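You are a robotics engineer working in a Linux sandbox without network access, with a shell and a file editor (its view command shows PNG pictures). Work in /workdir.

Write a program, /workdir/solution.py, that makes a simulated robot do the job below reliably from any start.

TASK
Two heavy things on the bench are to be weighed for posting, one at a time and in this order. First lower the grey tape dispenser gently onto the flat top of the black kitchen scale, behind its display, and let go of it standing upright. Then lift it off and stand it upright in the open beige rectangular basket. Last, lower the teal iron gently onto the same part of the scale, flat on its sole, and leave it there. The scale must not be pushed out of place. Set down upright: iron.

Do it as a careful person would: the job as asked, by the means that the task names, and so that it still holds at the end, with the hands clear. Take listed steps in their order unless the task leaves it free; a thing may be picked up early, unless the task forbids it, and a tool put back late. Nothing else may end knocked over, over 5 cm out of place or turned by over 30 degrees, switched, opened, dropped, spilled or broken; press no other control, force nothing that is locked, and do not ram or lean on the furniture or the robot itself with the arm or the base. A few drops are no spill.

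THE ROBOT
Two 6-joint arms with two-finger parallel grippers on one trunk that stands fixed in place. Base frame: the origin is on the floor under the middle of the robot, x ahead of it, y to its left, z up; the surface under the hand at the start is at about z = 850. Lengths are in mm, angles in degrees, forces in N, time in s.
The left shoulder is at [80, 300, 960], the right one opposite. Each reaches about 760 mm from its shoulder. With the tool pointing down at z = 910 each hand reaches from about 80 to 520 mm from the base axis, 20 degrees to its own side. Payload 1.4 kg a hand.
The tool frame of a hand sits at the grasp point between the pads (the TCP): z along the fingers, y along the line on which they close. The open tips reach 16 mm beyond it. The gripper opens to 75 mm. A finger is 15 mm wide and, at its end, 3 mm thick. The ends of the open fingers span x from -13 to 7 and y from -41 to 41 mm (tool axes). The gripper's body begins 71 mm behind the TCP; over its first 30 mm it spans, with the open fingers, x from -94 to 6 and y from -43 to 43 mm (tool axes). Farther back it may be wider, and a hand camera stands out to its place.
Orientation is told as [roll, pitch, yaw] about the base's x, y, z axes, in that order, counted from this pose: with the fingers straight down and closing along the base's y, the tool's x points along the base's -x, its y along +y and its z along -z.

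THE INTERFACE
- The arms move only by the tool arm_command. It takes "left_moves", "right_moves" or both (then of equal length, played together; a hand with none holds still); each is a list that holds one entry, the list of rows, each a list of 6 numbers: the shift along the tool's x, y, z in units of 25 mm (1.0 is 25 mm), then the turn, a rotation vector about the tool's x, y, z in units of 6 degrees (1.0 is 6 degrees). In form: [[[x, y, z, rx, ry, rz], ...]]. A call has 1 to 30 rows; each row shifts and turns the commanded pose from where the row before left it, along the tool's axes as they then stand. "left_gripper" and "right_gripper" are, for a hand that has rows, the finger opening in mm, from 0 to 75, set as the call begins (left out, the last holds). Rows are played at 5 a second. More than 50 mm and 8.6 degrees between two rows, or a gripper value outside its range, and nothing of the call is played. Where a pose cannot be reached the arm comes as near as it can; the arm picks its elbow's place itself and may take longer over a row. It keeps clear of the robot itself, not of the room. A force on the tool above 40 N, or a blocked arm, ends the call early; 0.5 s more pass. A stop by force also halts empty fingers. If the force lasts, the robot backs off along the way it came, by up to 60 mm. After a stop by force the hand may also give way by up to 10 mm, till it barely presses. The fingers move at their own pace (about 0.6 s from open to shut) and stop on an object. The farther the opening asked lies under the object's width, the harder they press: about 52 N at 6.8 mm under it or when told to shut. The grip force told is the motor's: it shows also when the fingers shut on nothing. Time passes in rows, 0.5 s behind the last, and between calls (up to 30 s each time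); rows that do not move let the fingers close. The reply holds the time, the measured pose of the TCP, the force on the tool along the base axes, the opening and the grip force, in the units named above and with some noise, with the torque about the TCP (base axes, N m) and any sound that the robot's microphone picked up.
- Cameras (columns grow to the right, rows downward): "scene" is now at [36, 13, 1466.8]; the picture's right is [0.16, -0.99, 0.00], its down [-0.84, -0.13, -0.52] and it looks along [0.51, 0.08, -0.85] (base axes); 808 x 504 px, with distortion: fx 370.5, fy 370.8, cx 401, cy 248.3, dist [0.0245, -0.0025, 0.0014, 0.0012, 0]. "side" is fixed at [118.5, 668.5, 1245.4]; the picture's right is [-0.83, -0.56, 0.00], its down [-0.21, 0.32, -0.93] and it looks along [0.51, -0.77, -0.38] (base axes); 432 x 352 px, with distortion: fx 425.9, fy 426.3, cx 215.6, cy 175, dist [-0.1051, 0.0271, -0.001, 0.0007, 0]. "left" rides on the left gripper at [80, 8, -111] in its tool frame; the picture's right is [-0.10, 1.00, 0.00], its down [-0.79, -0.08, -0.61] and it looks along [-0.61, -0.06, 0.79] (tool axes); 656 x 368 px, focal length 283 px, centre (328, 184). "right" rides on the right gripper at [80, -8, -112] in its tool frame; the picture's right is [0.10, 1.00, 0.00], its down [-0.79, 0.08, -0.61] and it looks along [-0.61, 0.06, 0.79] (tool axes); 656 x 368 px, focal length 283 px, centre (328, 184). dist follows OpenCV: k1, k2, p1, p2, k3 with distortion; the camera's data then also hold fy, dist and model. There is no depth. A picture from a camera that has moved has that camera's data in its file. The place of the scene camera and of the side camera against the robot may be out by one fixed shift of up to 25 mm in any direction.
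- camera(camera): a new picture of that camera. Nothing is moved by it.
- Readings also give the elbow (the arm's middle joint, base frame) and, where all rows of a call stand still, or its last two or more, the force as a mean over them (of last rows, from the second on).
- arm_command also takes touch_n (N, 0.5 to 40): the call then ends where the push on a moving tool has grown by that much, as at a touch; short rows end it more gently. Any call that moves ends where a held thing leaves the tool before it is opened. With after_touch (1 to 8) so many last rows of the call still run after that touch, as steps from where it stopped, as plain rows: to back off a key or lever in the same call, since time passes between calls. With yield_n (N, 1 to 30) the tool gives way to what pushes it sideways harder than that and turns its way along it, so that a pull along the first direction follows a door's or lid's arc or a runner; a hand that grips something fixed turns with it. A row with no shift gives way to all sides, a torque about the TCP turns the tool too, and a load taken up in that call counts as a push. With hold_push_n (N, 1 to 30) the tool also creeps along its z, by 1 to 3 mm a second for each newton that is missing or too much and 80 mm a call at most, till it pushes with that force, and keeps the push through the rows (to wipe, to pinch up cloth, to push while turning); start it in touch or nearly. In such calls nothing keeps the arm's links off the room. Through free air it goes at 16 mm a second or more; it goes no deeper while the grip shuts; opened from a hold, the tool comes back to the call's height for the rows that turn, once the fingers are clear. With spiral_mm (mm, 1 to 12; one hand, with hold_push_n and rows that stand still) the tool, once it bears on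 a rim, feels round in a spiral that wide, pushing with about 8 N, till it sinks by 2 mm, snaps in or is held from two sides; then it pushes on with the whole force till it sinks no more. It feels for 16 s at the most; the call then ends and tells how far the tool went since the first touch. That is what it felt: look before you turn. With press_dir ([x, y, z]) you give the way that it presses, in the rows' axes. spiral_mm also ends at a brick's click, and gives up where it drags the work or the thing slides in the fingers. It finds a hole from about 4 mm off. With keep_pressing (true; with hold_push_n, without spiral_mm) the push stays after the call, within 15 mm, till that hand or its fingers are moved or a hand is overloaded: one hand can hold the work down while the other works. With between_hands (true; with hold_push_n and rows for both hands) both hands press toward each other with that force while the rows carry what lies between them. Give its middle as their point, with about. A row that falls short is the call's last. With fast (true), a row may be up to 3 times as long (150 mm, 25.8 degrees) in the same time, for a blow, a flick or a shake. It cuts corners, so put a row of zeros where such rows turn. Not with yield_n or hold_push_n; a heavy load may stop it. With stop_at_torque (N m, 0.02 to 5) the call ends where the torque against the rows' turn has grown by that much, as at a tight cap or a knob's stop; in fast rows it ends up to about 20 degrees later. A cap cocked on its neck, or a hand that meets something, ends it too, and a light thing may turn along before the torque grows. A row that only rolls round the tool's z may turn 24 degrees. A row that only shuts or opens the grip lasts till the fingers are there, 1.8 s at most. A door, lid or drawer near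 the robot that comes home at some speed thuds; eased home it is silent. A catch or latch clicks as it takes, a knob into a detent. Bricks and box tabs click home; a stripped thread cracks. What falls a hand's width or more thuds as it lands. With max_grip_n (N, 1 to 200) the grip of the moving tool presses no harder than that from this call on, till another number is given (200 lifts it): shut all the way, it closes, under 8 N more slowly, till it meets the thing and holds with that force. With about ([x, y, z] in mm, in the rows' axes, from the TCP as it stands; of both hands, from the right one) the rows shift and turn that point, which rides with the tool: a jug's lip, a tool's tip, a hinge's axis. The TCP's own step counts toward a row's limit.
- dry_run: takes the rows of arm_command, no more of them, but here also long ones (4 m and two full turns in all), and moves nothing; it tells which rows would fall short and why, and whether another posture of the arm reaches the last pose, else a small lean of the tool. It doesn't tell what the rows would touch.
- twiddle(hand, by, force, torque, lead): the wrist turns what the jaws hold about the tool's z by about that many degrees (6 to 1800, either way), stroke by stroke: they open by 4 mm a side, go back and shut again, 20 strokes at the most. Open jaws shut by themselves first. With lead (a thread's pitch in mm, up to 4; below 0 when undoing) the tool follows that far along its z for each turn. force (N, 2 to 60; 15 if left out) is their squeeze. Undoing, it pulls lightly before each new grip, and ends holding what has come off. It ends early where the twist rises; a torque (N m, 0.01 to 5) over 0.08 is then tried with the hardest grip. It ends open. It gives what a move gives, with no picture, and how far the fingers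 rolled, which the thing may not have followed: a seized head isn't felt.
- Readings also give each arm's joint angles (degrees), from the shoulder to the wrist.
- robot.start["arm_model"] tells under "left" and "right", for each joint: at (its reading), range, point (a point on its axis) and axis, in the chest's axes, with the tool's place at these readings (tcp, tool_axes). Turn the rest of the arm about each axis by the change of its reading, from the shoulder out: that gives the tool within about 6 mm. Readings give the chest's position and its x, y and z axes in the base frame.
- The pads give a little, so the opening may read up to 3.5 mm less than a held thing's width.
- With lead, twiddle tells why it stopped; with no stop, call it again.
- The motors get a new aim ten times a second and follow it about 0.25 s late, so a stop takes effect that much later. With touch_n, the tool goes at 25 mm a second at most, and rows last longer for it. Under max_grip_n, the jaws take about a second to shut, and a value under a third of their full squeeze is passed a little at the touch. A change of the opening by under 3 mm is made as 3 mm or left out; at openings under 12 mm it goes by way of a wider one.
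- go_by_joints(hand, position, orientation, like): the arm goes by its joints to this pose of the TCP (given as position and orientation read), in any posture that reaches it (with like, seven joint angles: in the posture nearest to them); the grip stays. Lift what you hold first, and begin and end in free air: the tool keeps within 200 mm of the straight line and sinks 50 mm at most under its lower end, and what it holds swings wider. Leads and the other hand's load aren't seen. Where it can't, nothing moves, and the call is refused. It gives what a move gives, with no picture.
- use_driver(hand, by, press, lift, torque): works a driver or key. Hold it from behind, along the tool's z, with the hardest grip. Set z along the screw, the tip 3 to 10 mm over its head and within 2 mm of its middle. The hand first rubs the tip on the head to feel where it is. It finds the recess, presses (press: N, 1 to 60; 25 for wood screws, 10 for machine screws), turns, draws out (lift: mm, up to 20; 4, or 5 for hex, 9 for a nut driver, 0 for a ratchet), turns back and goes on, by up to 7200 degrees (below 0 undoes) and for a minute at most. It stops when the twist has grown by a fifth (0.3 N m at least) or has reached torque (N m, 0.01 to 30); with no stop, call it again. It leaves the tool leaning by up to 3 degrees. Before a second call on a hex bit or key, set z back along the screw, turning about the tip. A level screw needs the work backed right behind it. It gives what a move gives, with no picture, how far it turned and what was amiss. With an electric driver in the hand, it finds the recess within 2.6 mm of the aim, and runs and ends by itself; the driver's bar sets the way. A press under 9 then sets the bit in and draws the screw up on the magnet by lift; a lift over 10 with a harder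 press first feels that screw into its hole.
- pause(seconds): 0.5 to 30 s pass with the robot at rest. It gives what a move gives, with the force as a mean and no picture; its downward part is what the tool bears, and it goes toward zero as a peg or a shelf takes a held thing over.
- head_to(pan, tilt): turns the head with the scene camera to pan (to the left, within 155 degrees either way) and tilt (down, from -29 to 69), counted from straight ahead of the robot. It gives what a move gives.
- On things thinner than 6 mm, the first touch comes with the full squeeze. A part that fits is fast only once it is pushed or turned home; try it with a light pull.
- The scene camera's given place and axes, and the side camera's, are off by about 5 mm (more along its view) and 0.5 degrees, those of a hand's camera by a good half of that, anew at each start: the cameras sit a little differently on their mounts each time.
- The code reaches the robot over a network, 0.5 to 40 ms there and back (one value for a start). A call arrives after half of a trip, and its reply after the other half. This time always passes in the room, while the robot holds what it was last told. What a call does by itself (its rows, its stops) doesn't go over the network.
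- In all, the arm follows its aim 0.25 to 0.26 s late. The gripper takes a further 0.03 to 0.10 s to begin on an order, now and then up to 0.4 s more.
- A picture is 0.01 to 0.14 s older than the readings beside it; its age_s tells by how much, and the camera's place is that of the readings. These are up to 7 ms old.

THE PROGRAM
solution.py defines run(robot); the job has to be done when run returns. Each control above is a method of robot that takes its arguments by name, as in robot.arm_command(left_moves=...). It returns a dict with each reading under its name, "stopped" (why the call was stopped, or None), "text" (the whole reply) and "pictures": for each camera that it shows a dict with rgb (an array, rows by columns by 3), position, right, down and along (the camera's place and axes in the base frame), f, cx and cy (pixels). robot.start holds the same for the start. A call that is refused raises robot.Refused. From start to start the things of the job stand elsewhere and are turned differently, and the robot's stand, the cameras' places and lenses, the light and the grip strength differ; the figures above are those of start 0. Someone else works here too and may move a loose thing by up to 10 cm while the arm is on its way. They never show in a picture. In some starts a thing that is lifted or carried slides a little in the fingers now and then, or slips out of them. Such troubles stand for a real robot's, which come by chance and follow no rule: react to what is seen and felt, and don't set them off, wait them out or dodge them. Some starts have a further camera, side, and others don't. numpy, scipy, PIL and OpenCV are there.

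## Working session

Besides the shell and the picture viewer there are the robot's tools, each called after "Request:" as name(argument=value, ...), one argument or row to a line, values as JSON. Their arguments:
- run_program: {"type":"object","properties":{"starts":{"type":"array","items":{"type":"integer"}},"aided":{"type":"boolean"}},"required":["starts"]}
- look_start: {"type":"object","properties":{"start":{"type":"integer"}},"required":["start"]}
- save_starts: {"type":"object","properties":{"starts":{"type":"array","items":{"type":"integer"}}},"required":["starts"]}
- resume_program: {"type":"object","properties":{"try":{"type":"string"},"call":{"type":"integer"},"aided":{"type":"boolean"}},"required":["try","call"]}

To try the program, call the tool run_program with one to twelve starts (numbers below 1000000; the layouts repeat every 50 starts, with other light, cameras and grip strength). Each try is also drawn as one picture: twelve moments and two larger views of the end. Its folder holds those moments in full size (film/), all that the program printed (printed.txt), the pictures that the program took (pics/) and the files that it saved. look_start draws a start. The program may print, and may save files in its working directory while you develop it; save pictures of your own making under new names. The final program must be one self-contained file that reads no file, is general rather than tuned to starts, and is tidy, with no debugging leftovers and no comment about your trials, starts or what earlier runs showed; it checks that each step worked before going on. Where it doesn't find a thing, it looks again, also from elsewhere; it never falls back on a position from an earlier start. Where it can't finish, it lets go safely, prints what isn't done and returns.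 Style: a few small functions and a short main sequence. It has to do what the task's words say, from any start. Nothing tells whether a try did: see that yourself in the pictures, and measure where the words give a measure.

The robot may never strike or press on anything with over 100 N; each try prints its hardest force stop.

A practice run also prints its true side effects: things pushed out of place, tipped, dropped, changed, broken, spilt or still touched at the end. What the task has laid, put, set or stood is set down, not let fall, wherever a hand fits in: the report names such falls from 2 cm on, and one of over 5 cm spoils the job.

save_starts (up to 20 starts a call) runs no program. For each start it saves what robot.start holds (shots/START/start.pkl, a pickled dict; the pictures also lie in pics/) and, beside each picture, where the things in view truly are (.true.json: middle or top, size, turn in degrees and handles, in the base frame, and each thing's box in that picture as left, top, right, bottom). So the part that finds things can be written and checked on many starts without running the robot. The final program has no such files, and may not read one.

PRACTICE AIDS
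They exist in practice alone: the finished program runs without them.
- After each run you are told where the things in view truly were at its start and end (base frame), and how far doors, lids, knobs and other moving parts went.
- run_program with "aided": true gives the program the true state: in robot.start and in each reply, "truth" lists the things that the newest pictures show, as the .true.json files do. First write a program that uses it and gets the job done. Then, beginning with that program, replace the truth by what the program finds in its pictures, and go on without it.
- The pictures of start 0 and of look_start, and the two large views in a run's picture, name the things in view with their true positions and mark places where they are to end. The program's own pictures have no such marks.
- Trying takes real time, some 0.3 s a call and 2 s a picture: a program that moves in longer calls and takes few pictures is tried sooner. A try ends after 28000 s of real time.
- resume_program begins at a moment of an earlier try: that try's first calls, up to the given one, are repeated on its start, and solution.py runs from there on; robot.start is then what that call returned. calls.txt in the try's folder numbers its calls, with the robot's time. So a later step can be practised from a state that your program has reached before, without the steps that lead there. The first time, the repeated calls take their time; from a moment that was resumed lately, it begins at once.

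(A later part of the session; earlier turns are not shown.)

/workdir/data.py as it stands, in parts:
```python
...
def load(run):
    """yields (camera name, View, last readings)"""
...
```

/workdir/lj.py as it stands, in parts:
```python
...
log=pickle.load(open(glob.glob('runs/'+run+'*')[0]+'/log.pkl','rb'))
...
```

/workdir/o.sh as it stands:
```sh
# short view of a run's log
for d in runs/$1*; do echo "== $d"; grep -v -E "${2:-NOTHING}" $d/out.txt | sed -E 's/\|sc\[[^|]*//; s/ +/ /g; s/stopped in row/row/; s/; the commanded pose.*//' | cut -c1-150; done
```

```bash
cd /workdir && cat src/see.py && cat src/x9.py && cat lg.py lj.py vw.py b2.py p2.py src/dev.py && ls runs
```

```text
from plan import *
# ---------------------------------------------------------------- seeing

# log(red/green), log(green/blue) and log brightness against those of the bench top; then their spreads
COLOURS = {'wood': (0, 0, 0, .04, .09, .45), 'shade': (.05, .1, -.8, .07, .2, .4),
           'beige': (-.09, -.13, -.05, .035, .075, .4), 'tape': (-.2, -.11, .1, .045, .09, .4),
           'grey': (-.28, -.52, -.2, .06, .09, .33), 'black': (-.24, -.48, -1.35, .11, .22, .33),
           'white': (-.27, -.5, .5, .06, .08, .25), 'teal': (-.65, -.5, 0, .14, .08, .4),
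           'deep': (-1.6, -.55, -.7, .35, .12, .5), 'yellow': (-.12, .95, 0, .08, .35, .4), 'pink': (.35, -.8, .3, .15, .15, .4)}


def colour_chances(log, close_up, woods):
    """For each colour of a part, a map of the chance that a pixel shows it; `woods` gathers this camera's views of the bench's colour."""
    hue = np.dstack([log[..., 0] - log[..., 1], log[..., 1] - log[..., 2], log.mean(2)])
    wood = (np.abs(hue[..., 0] - .33) < .17) & (np.abs(hue[..., 1] - .65) < .33) & (hue[..., 2] > 3.9)
    woods.append(np.median(hue[wood], 0) if wood.mean() > .03 else np.float32([.28, .5, 4.7]))
    hue -= np.r_[np.median(woods, 0)[:2], woods[-1][2]]
    like = {name: (1 + (((hue - np.float32(c[:3])) / np.float32(c[3:])) ** 2).sum(2) / 6) ** -4.5 / float(np.prod(c[3:])) ** .5
            for name, c in COLOURS.items()}
    total = sum(like.values())
    p = {name: value / total for name, value in like.items()}
    return dict(p, display=p['white'] + p['grey'] + p['teal'], grey=p['grey'] + p['white'] + .8 * close_up * p['black'],
                handle=p['grey'] + p['white'], beige=p['beige'] + p['tape'], plate=p['black'] + close_up * p['grey'], finger=1 / (1 + np.exp(5 * (hue[..., 2] + .75))))


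class View:
    """An undistorted picture with its camera's pose; `hidden` marks pixels that tell nothing."""

    def __init__(self, picture, woods=None):
        self.focal = np.array([picture['f'], picture.get('fy', picture['f'])], float)
        self.centre = np.array([picture['cx'], picture['cy']], float)
        self.rgb = np.ascontiguousarray(picture['rgb'])
        if 'dist' in picture:
            matrix = np.vstack([np.c_[np.diag(self.focal), self.centre], [0, 0, 1]])
            self.rgb = cv2.undistort(self.rgb, matrix, np.array(picture['dist'], float))
        axes = np.array([picture['right'], picture['down'], picture['along']]).T
        self.told = self.pose = frame(picture['position'], Rotation.from_matrix(axes).as_rotvec())
        self.log = np.log(cv2.GaussianBlur(self.rgb.astype(np.float32), (0, 0), 0.7) + 6)
        self.chance = colour_chances(self.log, 'dist' not in picture, [] if woods is None else woods)
        self.hidden = np.zeros(self.rgb.shape[:2], np.uint8)

    def pixels(self, camera_points):
        return camera_points[..., :2] / np.maximum(camera_points[..., 2:], 1) * self.focal + self.centre

    def project(self, points):
        return self.pixels(apply(inv(self.pose), points))

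    def rays(self, pixels):
        return np.c_[(pixels - self.centre) / self.focal, np.ones(len(pixels))]

    def hide(self, parts, T, margin):
        for part in parts:
            points = apply(inv(self.pose) @ T, part.points)
            if points[:, 2].max() > 8:
                hull = cv2.convexHull(self.pixels(points).clip(-9999, 9999).astype(np.int32))
                cv2.fillConvexPoly(self.hidden, hull, 1)
                cv2.polylines(self.hidden, [hull], True, 1, 2 * margin)


def sample(image, pixels, outside=0):
    u, v = (pixels[..., i].astype(np.float32) for i in (0, 1))
    return cv2.remap(image, u, v, cv2.INTER_LINEAR, borderValue=outside)


def first_hits(view, parts, T, pixels):
    """Index of the part that each pixel shows, -1 for none."""
    camera = inv(T) @ view.pose
    rays = view.rays(pixels) @ camera[:3, :3].T
    depth, index = np.full(len(rays), np.inf), np.full(len(rays), -1)
    for i, part in enumerate(parts):
        slope = rays @ part.planes[:, :3].T
        t = -(part.planes @ camera[:, 3]) / np.where(slope == 0, 1e-9, slope)
        enter, leave = np.where(slope < 0, t, 0).max(1), np.where(slope >= 0, t, np.inf).min(1)
        hit = (enter < leave) & (enter > 0) & (enter < depth)
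        depth[hit], index[hit] = enter[hit], i
    return index


def outline(view, parts, T):
    """Points (camera frame) where a colour of the thing ends, their normals in the picture, and that colour."""
    points, normals, owner = [np.zeros((0, 3))], [np.zeros((0, 2))], [np.zeros(0, int)]
    for i, part in enumerate(parts):
        corners = apply(inv(view.pose) @ T, part.points)
        if corners[:, 2].min() < 8:
            continue
        a = corners[cv2.convexHull(view.pixels(corners).astype(np.float32), returnPoints=False)[:, 0]]
        b = np.roll(a, -1, 0)
        side = view.pixels(b) - view.pixels(a)
        length = np.linalg.norm(side, axis=1) + 1e-9
        ends = np.r_[0, np.cumsum(length)]
        along = np.arange(1.2, ends[-1], 2.5)
        k = np.searchsorted(ends, along) - 1
        t = ((along - ends[k]) / length[k])[:, None]
        t = t * a[k, 2:] / (t * a[k, 2:] + (1 - t) * b[k, 2:])
        points.append(a[k] * (1 - t) + b[k] * t)
        normals.append((side / length[:, None])[k, ::-1] * [1, -1])
        owner.append(np.full(len(k), i))
    points, normals, owner = map(np.concatenate, (points, normals, owner))
    pixels = view.pixels(points)
    keep = ((pixels > 3) & (pixels < np.array(view.hidden.shape[::-1]) - 4)).all(1)
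    keep[keep] = view.hidden[tuple(pixels[keep, ::-1].round().astype(int).T)] == 0
    points, normals, owner, pixels = points[keep], normals[keep], owner[keep], pixels[keep]
    colours = np.array([part.colour for part in parts] + [''])
    keep = first_hits(view, parts, T, pixels - .5 * normals) == owner
    keep &= colours[first_hits(view, parts, T, pixels + .8 * normals)] != colours[owner]
    return points[keep], normals[keep], colours[owner[keep]]


def seek_edges(view, points, normals, colours, reach):
    """For each outline point the offset (pixels) to the place where its colour is seen to end, and a weight."""
    steps = np.arange(-2.5 * reach - 3, 2.5 * reach + 3.01, .5)
    pixels = view.pixels(points)[:, None] + steps[:, None] * normals[:, None]
    profile = np.zeros(pixels.shape[:2], np.float32)
    for colour in set(colours):
        profile[colours == colour] = sample(view.chance[colour], pixels[colours == colour])
    taps = np.arange(-4, 5) if reach < 3 else np.arange(-6, 7)
    kernel = -np.sign(taps) * (1 - np.abs(taps) / (taps[-1] + 1.5))
    kernel /= kernel.clip(0).sum()
    drop = ndimage.correlate1d(profile, kernel, axis=1, mode='nearest').clip(0)
    inside = ndimage.correlate1d(profile, kernel.clip(0), axis=1, mode='nearest')
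    change = np.linalg.norm(ndimage.correlate1d(sample(view.log, pixels), kernel, axis=1, mode='nearest'), axis=2)
    like = np.maximum(drop, .8 * inside * change / (change + .25)) ** 4
    if reach < 2:
        contrast = np.linalg.norm(np.gradient(sample(view.rgb.astype(np.float32), pixels), axis=1), axis=2)
        like = np.sqrt(like * like.max(1, keepdims=True)) * (contrast / (contrast.max(1, keepdims=True) + 2)) ** 4
    like = like * (sample(view.hidden, pixels, 1) == 0) * np.exp(-.5 * (steps / reach) ** 2)
    peak = like * (np.abs(steps - steps[like.argmax(1), None]) < 2.1)
    return (peak * steps).sum(1) / (peak.sum(1) + 1e-9), like.max(1) / (like.max(1) + .03)


def fit(view, parts, T, doubt, start=None):
    """Move the pose T, whose covariance is `doubt`, till the outline lies on the seen edges.

    Returns the pose, its covariance, the share of the outline that matches, and the number of outline points."""
    change = np.zeros(6) if start is None else offset(start, T)
    reach = None
    while True:
        found = displaced(T, change)
        points, normals, colours = outline(view, parts, found)
        if len(points) < 12:
            return found, doubt, 0.0, len(points)
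        scaled = normals * view.focal / points[:, 2:]
        push = np.c_[scaled, -(scaled * points[:, :2]).sum(1) / points[:, 2]] @ view.pose[:3, :3].T
        J = np.c_[push, np.cross(apply(view.pose, points) - found[:3, 3], push)]
        reach = np.clip(1.5 * np.sqrt((J @ doubt * J).sum(1).mean()), 3, 20 if start is None else 6) if reach is None else .7 * reach
        offsets, weights = seek_edges(view, points, normals, colours, max(reach, 1.5))
        step = np.zeros(6)
        for _ in range(6):
            w = weights / (1 + ((offsets - J @ step) / (.6 * max(reach, 1.5))) ** 2) / (1.5 * max(reach, 2)) ** 2
            left = inv(J.T @ (J * w[:, None]) + inv(doubt))
            step = left @ (J.T @ (w * offsets) - inv(doubt) @ change)
        change = change + step
        if reach < 1.2:
            return displaced(T, change), left, float(np.mean(weights * (np.abs(offsets - J @ step) < 1.5))), len(points)


def slide(view, parts, T, radius, stiff_height=1e4):
    """Slide the thing over its level by up to `radius` mm to where its colours fit best.

    Returns that pose, and the pixels that speak for it less those against it as a share of its area."""
    corners = apply(T, np.concatenate([part.points for part in parts]))
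    middle = corners.mean(0)
    depth = apply(inv(view.pose), [middle])[0, 2]
    size = np.array(view.hidden.shape[::-1])
    low, high = (f(view.project(corners), 0).clip(-size // 4, size + size // 4) for f in (np.min, np.max))
    if depth < 30 or (high - low).min() < 4:
        return T, 0.0
    stride = max(1.0, np.sqrt((high - low).prod()) / 36)
    low, high = low - 4 * stride, high + 4 * stride
    extra = int(min(radius * view.focal[0] / depth, size[1]) / stride)
    cells = np.mgrid[-extra:(high - low)[1] // stride + 1 + extra, -extra:(high - low)[0] // stride + 1 + extra]
    pixels = low + stride * np.dstack(cells[::-1])
    inner = pixels[extra:pixels.shape[0] - extra, extra:pixels.shape[1] - extra]
    colours = np.array([part.colour for part in parts] + [''])
    shown = colours[first_hits(view, parts, T, inner.reshape(-1, 2))].reshape(inner.shape[:2])
    chance = {colour: sample(view.chance[colour], pixels) for colour in set(colours) - {'', 'handle'}}
    own, clear = np.minimum(sum(chance.values()), 1), sample(view.hidden, pixels, 1) == 0
    votes = sum(cv2.matchTemplate((p + 1.2 * own - 1) * clear, np.float32(shown == colour), cv2.TM_CCORR)
                for colour, p in chance.items())
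    around = ndimage.binary_dilation(shown != '', iterations=4) & (shown == '')
    votes -= cv2.matchTemplate(1.5 * own * clear, np.float32(around), cv2.TM_CCORR)
    offset = (np.array(np.unravel_index(votes.argmax(), votes.shape))[::-1] - extra) * stride
    ray = view.pose[:3, :3] @ view.rays(view.project([middle]) + offset)[0]
    weighted = ray * [1, 1, stiff_height]
    moved = view.pose[:3, 3] + ray * (weighted @ (middle - view.pose[:3, 3])) / (weighted @ ray) - middle
    return shift(*moved) @ T, float(votes.max() / max(1, np.isin(shown, list(chance)).sum()))


def likely_places(view, parts, count=4):
    """Places over the bench where the thing's two main colours gather."""
    xs, ys = np.arange(250, 930, 6.0), np.arange(-650, 500, 6.0)
    x, y = grid(xs, ys)
    pixels = view.project(np.c_[x, y, np.full(len(x), BENCH + 30)]).reshape(len(xs), len(ys), 2)
    amount = 1
    for colour in list(dict.fromkeys(part.colour for part in parts if part.colour != 'handle'))[:2]:
        chance = ndimage.grey_opening(sample(view.chance[colour], pixels) * (sample(view.hidden, pixels, 1) == 0), 2)
        amount = amount * (ndimage.gaussian_filter(chance, 5) - ndimage.gaussian_filter(chance, 16)).clip(0)
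    peaks = np.flatnonzero(amount == ndimage.maximum_filter(amount, 15))
    return [(x[k], y[k]) for k in peaks[np.argsort(-amount.ravel()[peaks])][:count]]


def search(view, parts, level):
    """Look for a thing all over the bench; `level` gives the height to stand on at a place. Returns its pose and a score."""
    places, results = likely_places(view, parts), []
    for heading in range(0, 360, 40):
        guesses = [standing(x, y, level(x, y), heading + more) for x, y in places for more in (0, 10, 20, 30)]
        T, _ = max((slide(view, parts, T, 50) for T in guesses), key=lambda found: found[1])
        T = slide(view, parts, standing(*T[:2, 3], level(*T[:2, 3]), yaw_of(T)), 25)[0]
        T, _, matched, _ = fit(view, parts, T, spread((5, 5, .1), (.1, .1, 8)))
        results.append((T, slide(view, parts, T, 0)[1] + matched))
    return max(results, key=lambda found: found[1])
def _run(robot):
    tracker = Tracker()
    arms = {side: Arm(robot, side, tracker) for side in BASES}
    for arm in arms.values(): park(arm)
    survey(arms, ['scale', 'basket', 'iron', 'dispenser'])
    arm=arms['left']; P=tracker.places; n='dispenser'
    def G(x,z,t): return shift(x,0,z)@turn('z',180)@turn('y',-t)@DOWN
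    for x,t,zs in [(0,0,range(76,45,-3)),(-25,0,range(76,42,-3)),(-45,0,range(76,42,-3)),(28,0,range(79,54,-3)),(58,0,range(76,42,-3)),(36,40,range(78,56,-3))]:
        arm.travel(standoff('left',P[n]@G(x,30,max(t,20)),130,P)); examine(arm,n)
        arm.move(standoff('left',P[n]@G(x,30,max(t,20)),70,P),step=20); examine(arm,n)
        o=f'x{x} t{t}:'
        for z in zs:
            arm.reach(P[n]@G(x,z,t),step=10); g=inv(P[n])@arm.pose; arm.fingers(0); w=arm.opening; arm.fingers(75)
            o+=f' ({g[0,3]:.0f},{g[2,3]:.1f}) w{w:.0f}'
            if w>52: break
        print(o); arm.move(shift(z=40)@arm.pose,step=20)
import sys; sys.path.insert(0,'src')
from dev import *
run,a,b=sys.argv[1],int(sys.argv[2]),int(sys.argv[3]); name=NM[sys.argv[4]] if len(sys.argv)>4 else 'tape dispenser'; h='right' if name=='iron' else 'left'
log=pickle.load(open(glob.glob('runs/'+run+'*')[0]+'/log.pkl','rb'))
for k in range(a,b+1):
    r=log[k]; t=[t for t in r.get('truth',[]) if t['name']==name and 'centre' in t]; c=r['call']
    o=f"{k:3d} {c[0][:6]} "+(f"rows{len(c[1][h+'_moves'][0]):3d}" if h+'_moves' in c[1] else '       ')
    if 't' in r: o+=f" t{r['t']:6.1f} {r[h+'_position']} {r[h+'_orientation']} w{r[h+'_width']} g{r[h+'_gripper_force']} Fz{r[h+'_ft_force'][2]}"
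    if t: t=t[0]; o+=f" | {[int(x) for x in t['centre']]} y{t['yaw']:.0f} t{t['tilt']} z{t['foot_top_z'][0]:.0f}"
    print(o,'STOP' if r.get('stopped') else '')
import sys; sys.path.insert(0,'src')
from dev import *
from arm import STIFFNESS
run,a,b,h=sys.argv[1],int(sys.argv[2]),int(sys.argv[3]),sys.argv[4]
log=pickle.load(open(glob.glob('runs/'+run+'*')[0]+'/log.pkl','rb'))
aim=rpose(log[0],h)
np.set_printoptions(precision=2,suppress=True,linewidth=220,floatmode='fixed',sign=' ')
for k,r in enumerate(log[1:],1):
    c=r['call']
    if h+'_moves' in c[1]:
        before=aim
        for row in c[1][h+'_moves'][0]: aim=aim@frame(np.array(row[:3])*25,np.radians(np.array(row[3:])*6))
        if r['stopped']: aim=rpose(r,h)
    if a<=k<=b:
        if 't' in r:
            q=joints_for(h,rpose(r,h))[0]; qa=joints_for(h,aim)[0]
            print(k,len(c[1].get(h+'_moves',[[]])[0]),'q',q,'aim-q',qa-q,'aim',aim[:3,3].round(),'rd',np.array(r[h+'_joint angles'])[[1,3,4]])
        elif h in r['pictures']:
            v=View(r['pictures'][h]); M=inv(rpose(log[0],h))@View(log[0]['pictures'][h]).told; print(k,'cam q',joints_for(h,v.told@inv(M))[0])
import sys; sys.path.insert(0,'src')
from dev import *
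run=glob.glob('runs/'+sys.argv[1]+'*')[0]; ks=[int(k) for k in sys.argv[2].split(',')]; mode=sys.argv[3] if len(sys.argv)>3 else ''
log=pickle.load(open(run+'/log.pkl','rb')); ims=[]
for k in ks:
    r=log[k]; c,p=list(r['pictures'].items())[0]; v=View(p); img=v.rgb.copy()
    for label,places,pose,tool in r.get('notes',[])[-1:]:
        if pose is not None: v.pose=pose
        if mode!='raw':
            for n,T in places.items(): draw(v,SHAPES[n],T,img)
    ims.append(img)
    if mode in v.chance: ims.append(np.dstack([(v.chance[mode].clip(0,1)*255).astype(np.uint8)]*3))
save(ims,'tmp/v.png',2,1.0 if len(ims)<=4 else .75,[k for k in ks for _ in range(len(ims)//len(ks))])
import sys,time; sys.path.insert(0,'src')
from p2 import *
for s in range(20):
    P=layout(s); h='left'; n='dispenser'; o=f'{s:2d}'
    st=[('scale',*scale_spots(n,P)),('basket',*basket_spots(n,P))]
    def leg(h,n,stops):
        a=best_route(h,n,P,stops); r=a[0]; t0=time.time(); w=carry_way(h,n,a[1],P[n],a[2],without(P,n)); t=time.time()-t0
        B=w@inv(a[1]); o=f' | z{B[0,2,3]-850:.0f},{B[:,2,3].mean()-850:.0f},{B[-1,2,3]-850:.0f} lean{lean_of(B).max():.0f} e{ease(h,w).min():.0f} sw{wrap(np.diff(yaw_of(B))).sum():.0f} r{r:.2f} {gs(a[1])}'
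        for b in ():
            S=standoff(h,P[n]@a[1],b,P); D=inv(P[n]@a[1])@S; o+=f' so{np.linalg.norm(D[:3,3]):.0f}/{gap(D,np.eye(4))[1]:.0f}/{clearance(apply(S,HAND_POINTS),P):.0f}'
        P[n]=a[2]; return o
    o+=leg(h,n,st); o+=leg(h,n,st[1:]); o+=leg('right','iron',[('scale',*scale_spots('iron',P))]); print(o)
import sys,time; sys.path.insert(0,'src')
from plan import *
from tab import truth
np.set_printoptions(precision=1,suppress=True,linewidth=200)
EXTRA={16:(810,94,-141),2:None}
def layout(s):
    t=truth(s); P={}
    for k,n in {'dispenser':'tape dispenser','scale':'kitchen scale','basket':'scrap basket','iron':'iron'}.items():
        if n in t: c=t[n]['centre']; P[k]=standing(c[0],c[1],850,t[n]['yaw']+90*(k=='scale'))
    if s==16: P['basket']=standing(810,94,850,-141)
    if s==2:
        import pickle
        for r in pickle.load(open('runs/005_start2/log.pkl','rb')):
            for x in r.get('truth',[]):
                if x['name']=='scrap basket' and 'centre' in x: P['basket']=standing(*x['centre'][:2],850,x['yaw'])
    return P
def gs(G): return f"({G[0,3]:.0f},{G[2,3]:.0f},{np.degrees(np.arcsin(-G[2,0])):.0f}{'C' if G[0,0]<0 else 'R'})"
if __name__=='__main__':
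  for s in range(20):
    P=layout(s); t0=time.time(); h='left'; n='dispenser'
    st=[('scale',*scale_spots(n,P)),('basket',*basket_spots(n,P))]
    a=best_route(h,n,P,st); b=best_route(h,n,P,[(None,*bench_spots(n,P))]+st)
    o=f"{s:2d} D{np.hypot(*(P['basket'][:2,3]-[60,300])):4.0f} direct {a[0]:5.2f} turn {b[0]:5.2f} "
    if b[0]+.1<a[0]: P[n]=b[2]; o+='T'+gs(b[1]); a=best_route(h,n,P,st)
    o+=' S'+gs(a[1]); P[n]=a[2]; c=best_route(h,n,P,st[1:]); T=c[2]@c[1]
    loc=inv(P['basket'])@c[2]
    o+=f" B{gs(c[1])} {c[0]:.2f} wall {(BASKET_INSIDE-np.abs(apply(loc,FOOTPRINTS[n])[:,:2])).min():.0f} fing {clearance(apply(T,OPEN_FINGERS),without(P,n)):.0f} body {min(clearance(apply(T,GRIPPER_BODY),without(P,n)),apply(T,GRIPPER_BODY)[:,2].min()-850):.0f} ease {ease(h,T):.0f}"
    P[n]=c[2]; i=best_route('right','iron',P,[('scale',*scale_spots('iron',P))])
    print(o,f"| iron {i[0]:.2f} yaw {yaw_of(i[2]):.0f} {time.time()-t0:.1f}s")
import sys,pickle,glob,json
from track import *
np.set_printoptions(precision=1,suppress=True,linewidth=220)
NM={'scale':'kitchen scale','iron':'iron','dispenser':'tape dispenser','basket':'scrap basket'}
def rpose(r,h):
    T=shift(*r[h+'_position']); T[:3,:3]=Rotation.from_euler('xyz',r[h+'_orientation'],degrees=True).as_matrix(); return T@DOWN
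def tpose(t): return standing(t['centre'][0],t['centre'][1],t['foot_top_z'][0],t['yaw']+(90 if t['name']=='kitchen scale' else 0))
def views(run,cam=None,first=False):
    log=pickle.load(open(run+'/log.pkl','rb')); out=[]; last=None; T={}
    for k,r in enumerate(log):
        if 't' in r: last=r
        T=dict(T,**{t['name']:t for t in r.get('truth',[]) if 'centre' in t})
        for t in r.get('truth',[]):
            if t['name']=='scrap basket' and 'top' in t and t['name'] not in T: T[t['name']]=dict(t,centre=t['top'],foot_top_z=[850],yaw=t.get('yaw',0))
        for c,p in r.get('pictures',{}).items():
            if (k==0 and not first) or (cam and c not in cam): continue
            v=View(p); v.name=c; v.read=last; v.truth=T; v.run=run; v.k=k
            if c in('left','right'): v.tool=rpose(last,c); v.hide(finger_parts(last[c+'_width']),v.tool,8)
            v.camera=c; v.robot_mask=v.hidden.copy()
            if c in BASES: v.joints=joints_for(c,v.tool)[0]
            out.append(v)
    return out
def draw(v,parts,T,img=None,s=1,col=(255,0,0)):
    img=cv2.resize(v.rgb,None,fx=s,fy=s,interpolation=cv2.INTER_CUBIC) if img is None else img
    for p in v.pixels(outline(v,parts,T)[0]):
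        u,w=((p+.5)*s-.5).round().astype(int); img[w:w+1+(s>1),u:u+1+(s>1)]=col
    return img
def save(ims,out,cols=2,scale=1.0,labels=None):
    sys.path.insert(0,'/workdir'); from mont import mont
    mont([np.ascontiguousarray(i[...,::-1]) for i in ims],out,cols,scale,labels)
002_start0
003_start0
004_start0
005_start1
005_start12
005_start2
005_start4
005_start6
005_start7
006_start0
007_start1
008_start3
009_start18
009_start9
010_start11
010_start17
011_start11
011_start17
012_start11
013_start10
013_start13
013_start15
013_start3
013_start5
013_start8
014_start16
014_start3
014_start55
014_start62
014_start68
014_start7
015_start3
016_start16
016_start55
016_start62
016_start68
017_start10
018_start8
019_start19
```

```bash
cd /workdir && ls runs/018_start8 runs/018_start8/film | head -40; sh o.sh 018 | head -60; cat runs/019_start19/out.txt | tail -20 | cut -c1-200
```

```text
runs/018_start8:
calls.txt
film
film.png
log.pkl
out.txt
pics
printed.txt
solution.py

runs/018_start8/film:
00_0s.png
01_13s.png
02_30s.png
03_43s.png
04_64s.png
05_79s.png
06_97s.png
07_109s.png
08_129s.png
09_143s.png
10_173s.png
11_190s.png
== runs/018_start8
 8 19.2 survey |ba[33 -8 0]-3 |ir[ 24 -13 0]-0 |di[29 -2 0]-1
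PLAN dispenser ['scale', 'basket'] 0.72 [10. 0. 23.] 30 spot [18. -0.] 125
 10 29.9 examine dispenser m0.62 n289 x 2.2 d[-7.7 -2.6 2.1] |ba[ 14 -12 0]-3 |di[ 9 -8 0]-0 z850 t0
 12 32.7 examine dispenser m0.57 n397 x 0.3 d[ 0.1 -0.1 -0.2] |ba[ 13 -11 0]-3 |di[ 8 -9 0]-0 z850 t0
 17 41.1 held dispenser m0.36 n367 x 0.0 d[-0.2 0.1 -0.1] w58 grip[10.2 -0.1 22.9] rot[-0. 1.3 -0.5] |ba[ 12 -10 0]-3 |di[ 9 -8 -1]0 z850 t0
 20 46.0 held dispenser m0.36 n367 x 0.0 d[0. 0.2 0. ] w58 grip[10.1 0. 22.9] rot[ 0. 0.1 -0.1] |ba[12 -9 0]-3 |di[ 9 -7 1]-0 z889 t1
 21 51.2 over off[0.5 0.9 3.5] [ 0.2 -0.3 0.2]
 22 51.2 held dispenser m0.48 n372 x 0.0 d[-0.4 0.3 0. ] w58 grip[ 9.5 -0.1 22.9] rot[ 0. -0.2 0.3] |ba[ 10 -10 0]-2 |di[ 7 -9 3]-1 z893 t1
 23 54.0 near off[-0.9 -1.3 1.7] [-0. -0.1 -0.4]
 24 56.9 touch off[0.4 0.6 2.4] [-0.3 0.1 0.2]
 25 58.0 relax off[-0.7 0.4 1.1] [-0.1 0.2 0.3]
 28 63.6 examine dispenser m0.68 n317 x 1.0 d[-0.2 1.4 2.1] |ba[ 7 -10 0]-1 |di[ 6 -9 0]-1 z868 t0
 30 68.0 examine basket m0.54 n109 x 0.4 d[-1.2 -0.3 -0.2] |ba[ 6 -9 0]-1 z850 t0
 32 70.5 examine basket m0.61 n142 x 0.8 d[-0.3 -0.5 -0. ] |ba[ 6 -9 0]-1 z850 t0
PLAN dispenser ['basket'] 0.61 [36. 0. 63.] 66 spot [ 0. -6.] 12
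 34 74.7 examine dispenser m0.51 n190 x 0.3 d[-0.4 -0.1 0.8] |ba[ 5 -9 0]-1 |di[ 5 -9 0]-1 z868 t0
 36 78.9 examine dispenser m0.65 n320 x 1.0 d[-0.3 0.6 1.8] |ba[ 5 -9 0]-1 |di[ 5 -9 0]-1 z868 t0
 39 86.7 held dispenser m0.32 n296 x 0.0 d[ 1. -3.6 3.2] w57 grip[37.9 -0.5 61.1] rot[ 0.2 -2. 0.5] |ba[ 5 -9 0]-1 |di[ 6 -11 2]-1 z868 t0
 42 90.9 held dispenser m0.36 n300 x 0.0 d[ 0.3 -0.5 0.3] w57 grip[38.2 -0.2 61. ] rot[-0.5 -0.4 -0.4] |ba[ 5 -9 0]-1 |di[ 5 -9 6]-0 z881 t3
 43 97.0 over off[ 1.6 0.6 -4.6] [0.4 0.1 0.4]
 44 97.0 held dispenser m0.30 n335 x 0.0 d[ 0.4 0.7 -1.5] w57 grip[42. -0.2 59.4] rot[ 0.4 4.2 -0.5] |ba[ 5 -9 0]-1 |di[ 8 -11 12]0 z925 t7
 45 100.0 above off[-0.3 -0.7 0.6] [-0.1 -0.1 -0.5]
 46 103.6 in off[-0. -0.2 4.5] [-0.1 -0.6 0.1]
 47 106.4 near off[1.3 0.2 2.6] [ 0.3 -0.1 -0.1]
 48 109.3 touch off[ 4.4 -1.6 4.4] [-0.9 -2. -0.5]
 49 110.7 relax off[ 3.7 -1.1 0.8] [-0.8 -1.2 -0.3]
 52 116.2 examine dispenser m0.59 n 17 x 0.4 d[2.5 2.5 0.3] |ba[ 5 -9 0]-1 |di[ 4 -15 0]-0 z856 t0
Trouble: the dispenser is not where it was.
 61 135.4 survey |ba[ 5 -11 0]-1 |ir[ 0 -14 0]-1 |di[ 7 -13 0]-0
PLAN iron ['scale'] 0.09 [ 15.9 1. 120.8] 33 spot [18. -0.] -95
 65 142.9 examine iron m0.57 n154 x 4.4 d[ 6.7 13.9 -11.9] |ba[ 6 -9 0]-1 |ir[ 2 -12 0]-1 z850 t0
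 67 146.1 examine iron m0.57 n223 x 0.6 d[-1.5 -1.7 1.2] |ba[ 6 -9 0]-1 |ir[ 2 -12 0]-1 z850 t0
 70 151.6 held iron m0.64 n193 x 1.0 d[-17.5 6.2 -2.7] w28 grip[ 14.8 0.4 121.8] rot[-1.7 7.6 1.6] |ba[ 6 -9 0]-1 |ir[-18 -6 -6]-3 z850 t0
 73 156.4 held iron m0.52 n191 x 0.0 d[ 1.6 -1.6 -1. ] w28 grip[ 15.7 0.3 122.9] rot[-0.2 -0.6 -0. ] |ba[ 6 -9 0]-1 |ir[-6 -9 16]-2 z870 t8
 75 167.9 over off[ 0.1 -1.1 3.4] [-0. -0.4 -0.1]
 76 167.9 held iron m0.59 n189 x 0.0 d[-3. -0.5 -0.9] w28 grip[ 16.1 1.2 123.7] rot[ 0.9 0.5 -0.7] |ba[ 5 -11 0]-1 |ir[ 4 -17 7]-2 z880 t8
 77 170.6 near off[ 1.6 2.3 -5. ] [-0.1 0.5 0.2]
 78 172.9 touch off[0.6 0. 3.5] [ 0.6 -0.8 -0.1]
 79 174.0 relax off[ -8.3 -9.5 -12.8] [-2.7 1.7 -0.3]
 82 179.5 examine iron m0.56 n159 x 2.2 d[-1.5 2. -3.7] |ba[ 5 -12 0]-1 |ir[ 4 -14 0]-1 z868 t0
END 189.7
 41  86.0 examine dispenser  m0.68 n307 x13.5 d[ 4.2 -0.2  1.8] |sc[ 0 -6  0]-0 |ba[ 1 -3  0]-0 |di[-4  1  0]-2 z850 t0
 43  88.9 examine dispenser  m0.69 n398 x 9.0 d[ 2.9 -2.   0.3] |sc[-1 -5  0]-0 |ba[ 1 -3  0]-0 |di[-4  1  0]-2 z850 t0
   !! 100.1 stopped in row 3 (left hand): the held thing left the tool; the commanded pose is now the measured one []
Traceback (most recent call last):
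  File "solution.py", line 1144, in run
    try: _run(_spy)
         ~~~~^^^^^^
  File "solution.py", line 1159, in _run
    arm.reach(P[n]@G(x,z,t),step=10); g=inv(P[n])@arm.pose; arm.fingers(0); w=arm.opening; arm.fingers(75)
                                                            ~~~~~~~~~~~^^^
  File "solution.py", line 856, in fingers
    self.command([self.aim] * 3, **{self.side + '_gripper': opening})
    ~~~~~~~~~~~~^^^^^^^^^^^^^^^^^^^^^^^^^^^^^^^^^^^^^^^^^^^^^^^^^^^^^
  File "solution.py", line 820, in command
    self.read(self.robot.arm_command(**{self.side + '_moves': [rows[first:first + 30]]}, **options))
    ~~~~~~~~~^^^^^^^^^^^^^^^^^^^^^^^^^^^^^^^^^^^^^^^^^^^^^^^^^^^^^^^^^^^^^^^^^^^^^^^^^^^^^^^^^^^^^^^
  File "solution.py", line 799, in read
    raise Trouble(reply['stopped'] or 'the arm fell short')
<run_path>.Trouble: stopped in row 3 (left hand): the held thing left the tool; the commanded pose is now the measured one
END 100.1
```

View /workdir/start0/pics/000_scene.png

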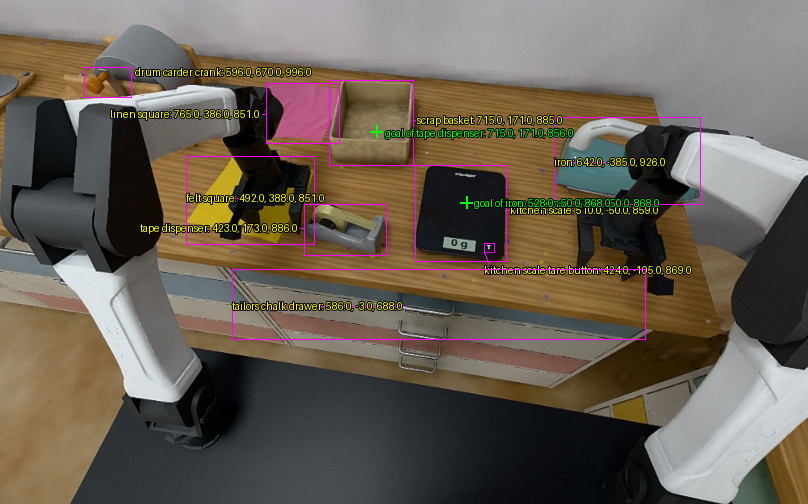

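```bash
cd /workdir && python lj.py 019 14 48 left | cut -c1-170; python -c "
import pickle
r=pickle.load(open('runs/019_start19/log.pkl','rb'))[0]
for j in r['arm_model']['left']['joints'] if 'joints' in r['arm_model']['left'] else []: print(j)
"
```

```text
14 7 q [-25.72  55.20  35.59  85.99  -0.96  28.54] aim-q [ 0.33  1.70 -1.73  1.98  1.15 -0.37] aim [ 479.00  125.00  920.00] rd [ 55.20  35.60  86.00]
15 7 q [-25.63  55.68  34.95  85.69  -0.98  28.61] aim-q [ 0.38  1.42 -1.33  2.28  1.20 -0.11] aim [ 480.00  126.00  919.00] rd [ 55.80  34.60  85.90]
16 3 q [-25.75  55.87  35.06  85.88  -1.04  28.30] aim-q [ 0.50  1.24 -1.43  2.09  1.26  0.20] aim [ 480.00  126.00  919.00] rd [ 55.90  35.00  85.90]
17 3 q [-25.82  55.84  35.10  85.60  -1.18  28.22] aim-q [ 0.57  1.26 -1.47  2.37  1.39  0.28] aim [ 480.00  126.00  919.00] rd [ 55.90  35.00  85.60]
18 7 q [-25.65  55.37  37.42  86.38  -0.57  28.65] aim-q [ 0.61 -0.40 -0.59  1.55  1.03  0.26] aim [ 473.00  132.00  924.00] rd [ 55.30  37.50  86.40]
19 6 q [-25.67  54.28  37.74  86.15  -1.02  29.01] aim-q [ 0.56  0.34 -1.69  1.77  0.38 -0.10] aim [ 474.00  127.00  929.00] rd [ 54.40  37.50  86.30]
20 6 q [-25.62  54.72  35.98  85.98  -1.02  28.63] aim-q [ 0.53  1.16 -0.95  1.96  0.64 -0.40] aim [ 476.00  127.00  923.00] rd [ 54.80  35.80  86.10]
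21 3 q [-25.62  54.91  36.18  86.13  -1.16  28.34] aim-q [ 0.53  0.97 -1.15  1.82  0.78 -0.12] aim [ 476.00  127.00  923.00] rd [ 54.90  36.20  86.10]
22 3 q [-25.71  54.96  36.08  85.87  -1.22  28.34] aim-q [ 0.62  0.92 -1.05  2.07  0.84 -0.12] aim [ 476.00  127.00  923.00] rd [ 54.90  36.20  85.80]
23 7 q [-25.56  55.09  38.45  86.50  -0.89  28.74] aim-q [ 0.54  0.04 -0.33  1.43  1.05  0.07] aim [ 469.00  133.00  918.00] rd [ 55.00  38.50  86.50]
24 6 q [-25.76  54.47  38.32  86.43  -0.88  28.64] aim-q [ 0.41  0.17 -0.98  1.33  0.92 -0.10] aim [ 471.00  129.00  924.00] rd [ 54.50  38.40  86.40]
25 3 q [-25.75  54.55  37.71  86.52  -0.89  28.64] aim-q [ 0.40  0.08 -0.36  1.24  0.93 -0.10] aim [ 471.00  129.00  924.00] rd [ 54.40  38.00  86.40]
26 3 q [-25.77  54.43  37.95  86.12  -0.81  28.52] aim-q [ 0.43  0.20 -0.60  1.63  0.85  0.02] aim [ 471.00  129.00  924.00] rd [ 54.40  37.90  86.10]
27 6 q [-25.56  54.47  39.28  86.06  -0.90  28.84] aim-q [ 0.53  0.13  0.08 -0.14  0.58 -0.02] aim [ 472.00  130.00  915.00] rd [ 54.50  39.10  86.20]
28 6 q [-25.74  54.50  39.44  85.42  -0.92  28.46] aim-q [ 0.38 -0.04 -0.06 -0.39  0.50 -0.22] aim [ 474.00  125.00  916.00] rd [ 54.40  39.70  85.30]
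29 3 q [-25.77  54.27  40.33  84.76  -0.69  28.53] aim-q [ 0.41  0.19 -0.94  0.27  0.28 -0.28] aim [ 474.00  125.00  916.00] rd [ 54.20  40.50  84.60]
30 3 q [-25.81  54.25  40.36  84.75  -0.69  28.59] aim-q [ 0.45  0.21 -0.97  0.28  0.28 -0.34] aim [ 474.00  125.00  916.00] rd [ 54.20  40.50  84.60]
31 6 q [-25.58  54.11  40.32  84.72  -1.15  28.62] aim-q [ 0.56  0.12 -0.65 -0.12  0.50 -0.20] aim [ 476.00  127.00  916.00] rd [ 54.10  40.30  84.80]
32 3 q [-25.53  54.12  40.20  84.59  -0.93  28.57] aim-q [ 0.51  0.12 -0.54  0.00  0.28 -0.14] aim [ 476.00  127.00  916.00] rd [ 54.10  40.30  84.50]
33 3 q [-25.55  54.40  39.58  85.03  -1.11  28.54] aim-q [ 0.53 -0.17  0.09 -0.43  0.46 -0.12] aim [ 476.00  127.00  916.00] rd [ 54.20  39.90  84.80]
34 6 q [-25.75  53.63  42.72  83.19  -1.05  28.76] aim-q [ 0.39  0.16 -1.09  0.05  0.92 -0.01] aim [ 475.00  126.00  911.00] rd [ 53.60  42.80  83.20]
35 6 q [-25.67  53.80  41.17  84.34  -0.83  28.72] aim-q [ 0.55  0.99 -0.75 -0.28  0.99 -0.30] aim [ 476.00  129.00  909.00] rd [ 53.80  41.20  84.30]
36 6 q [-25.65  54.00  42.20  83.25  -0.87  28.55] aim-q [ 0.55  0.95 -0.68  0.02  0.72 -0.31] aim [ 475.00  128.00  903.00] rd [ 54.00  42.20  83.20]
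37 3 q [-25.63  54.14  41.75  83.60  -0.73  28.67] aim-q [ 0.53  0.81 -0.23 -0.33  0.59 -0.43] aim [ 475.00  128.00  903.00] rd [ 54.10  41.80  83.60]
38 3 q [-25.62  54.15  41.71  83.72  -0.69  28.58] aim-q [ 0.52  0.81 -0.19 -0.45  0.54 -0.33] aim [ 475.00  128.00  903.00] rd [ 54.10  41.80  83.70]
39 8 q [-25.53  61.42  23.51  82.90  -0.93  28.67] aim-q [ 0.41  3.56 -5.44  5.73  0.79 -0.35] aim [ 514.00  110.00  917.00] rd [ 61.70  22.90  83.20]
40 20 q [-20.19  28.95  62.46  70.93 -12.48  32.40] aim-q [ 0.41  0.88  0.11 -0.30  0.48  0.22] aim [ 464.00  143.00  997.00] rd [ 28.90  62.50  70.90]
41 cam q [-20.09  29.14  62.20  70.94 -12.50  32.48]
42 10 q [-24.04  43.02  50.84  74.65  -6.96  28.71] aim-q [ 0.24  0.66  0.44 -0.69  1.10 -0.35] aim [ 482.00  118.00  945.00] rd [ 43.00  51.00  74.50]
43 cam q [-23.98  43.22  50.55  74.67  -6.97  28.80]
44 12 q [-27.15  67.39  20.04  83.13  -1.16  25.81] aim-q [ 0.50  1.46 -2.73  5.89  1.30 -0.06] aim [ 504.00   99.00  889.00] rd [ 66.90  21.00  82.60]
45 13 q [-26.98  67.26  19.16  82.64  -0.69  26.37] aim-q [ 0.74  0.58 -1.64  6.27  1.03  0.07] aim [ 507.00  102.00  896.00] rd [ 67.40  18.90  82.70]
46 13 q [-26.80  67.54  18.72  82.83  -1.16  26.04] aim-q [ 0.61  0.30 -1.20  6.08  0.67 -0.21] aim [ 506.00  100.00  896.00] rd [ 67.40  19.00  82.70]
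47 3 q [-26.94  67.84  16.87  83.39  -3.11  24.60] aim-q [ 0.00  0.00  0.00  0.00  0.00  0.00] aim [ 522.00   76.00  898.00] rd [ 67.20  18.20  82.70]
```

```bash
cd /workdir && python vw.py 018 67,70,73,76
```

```text
(no output)
```

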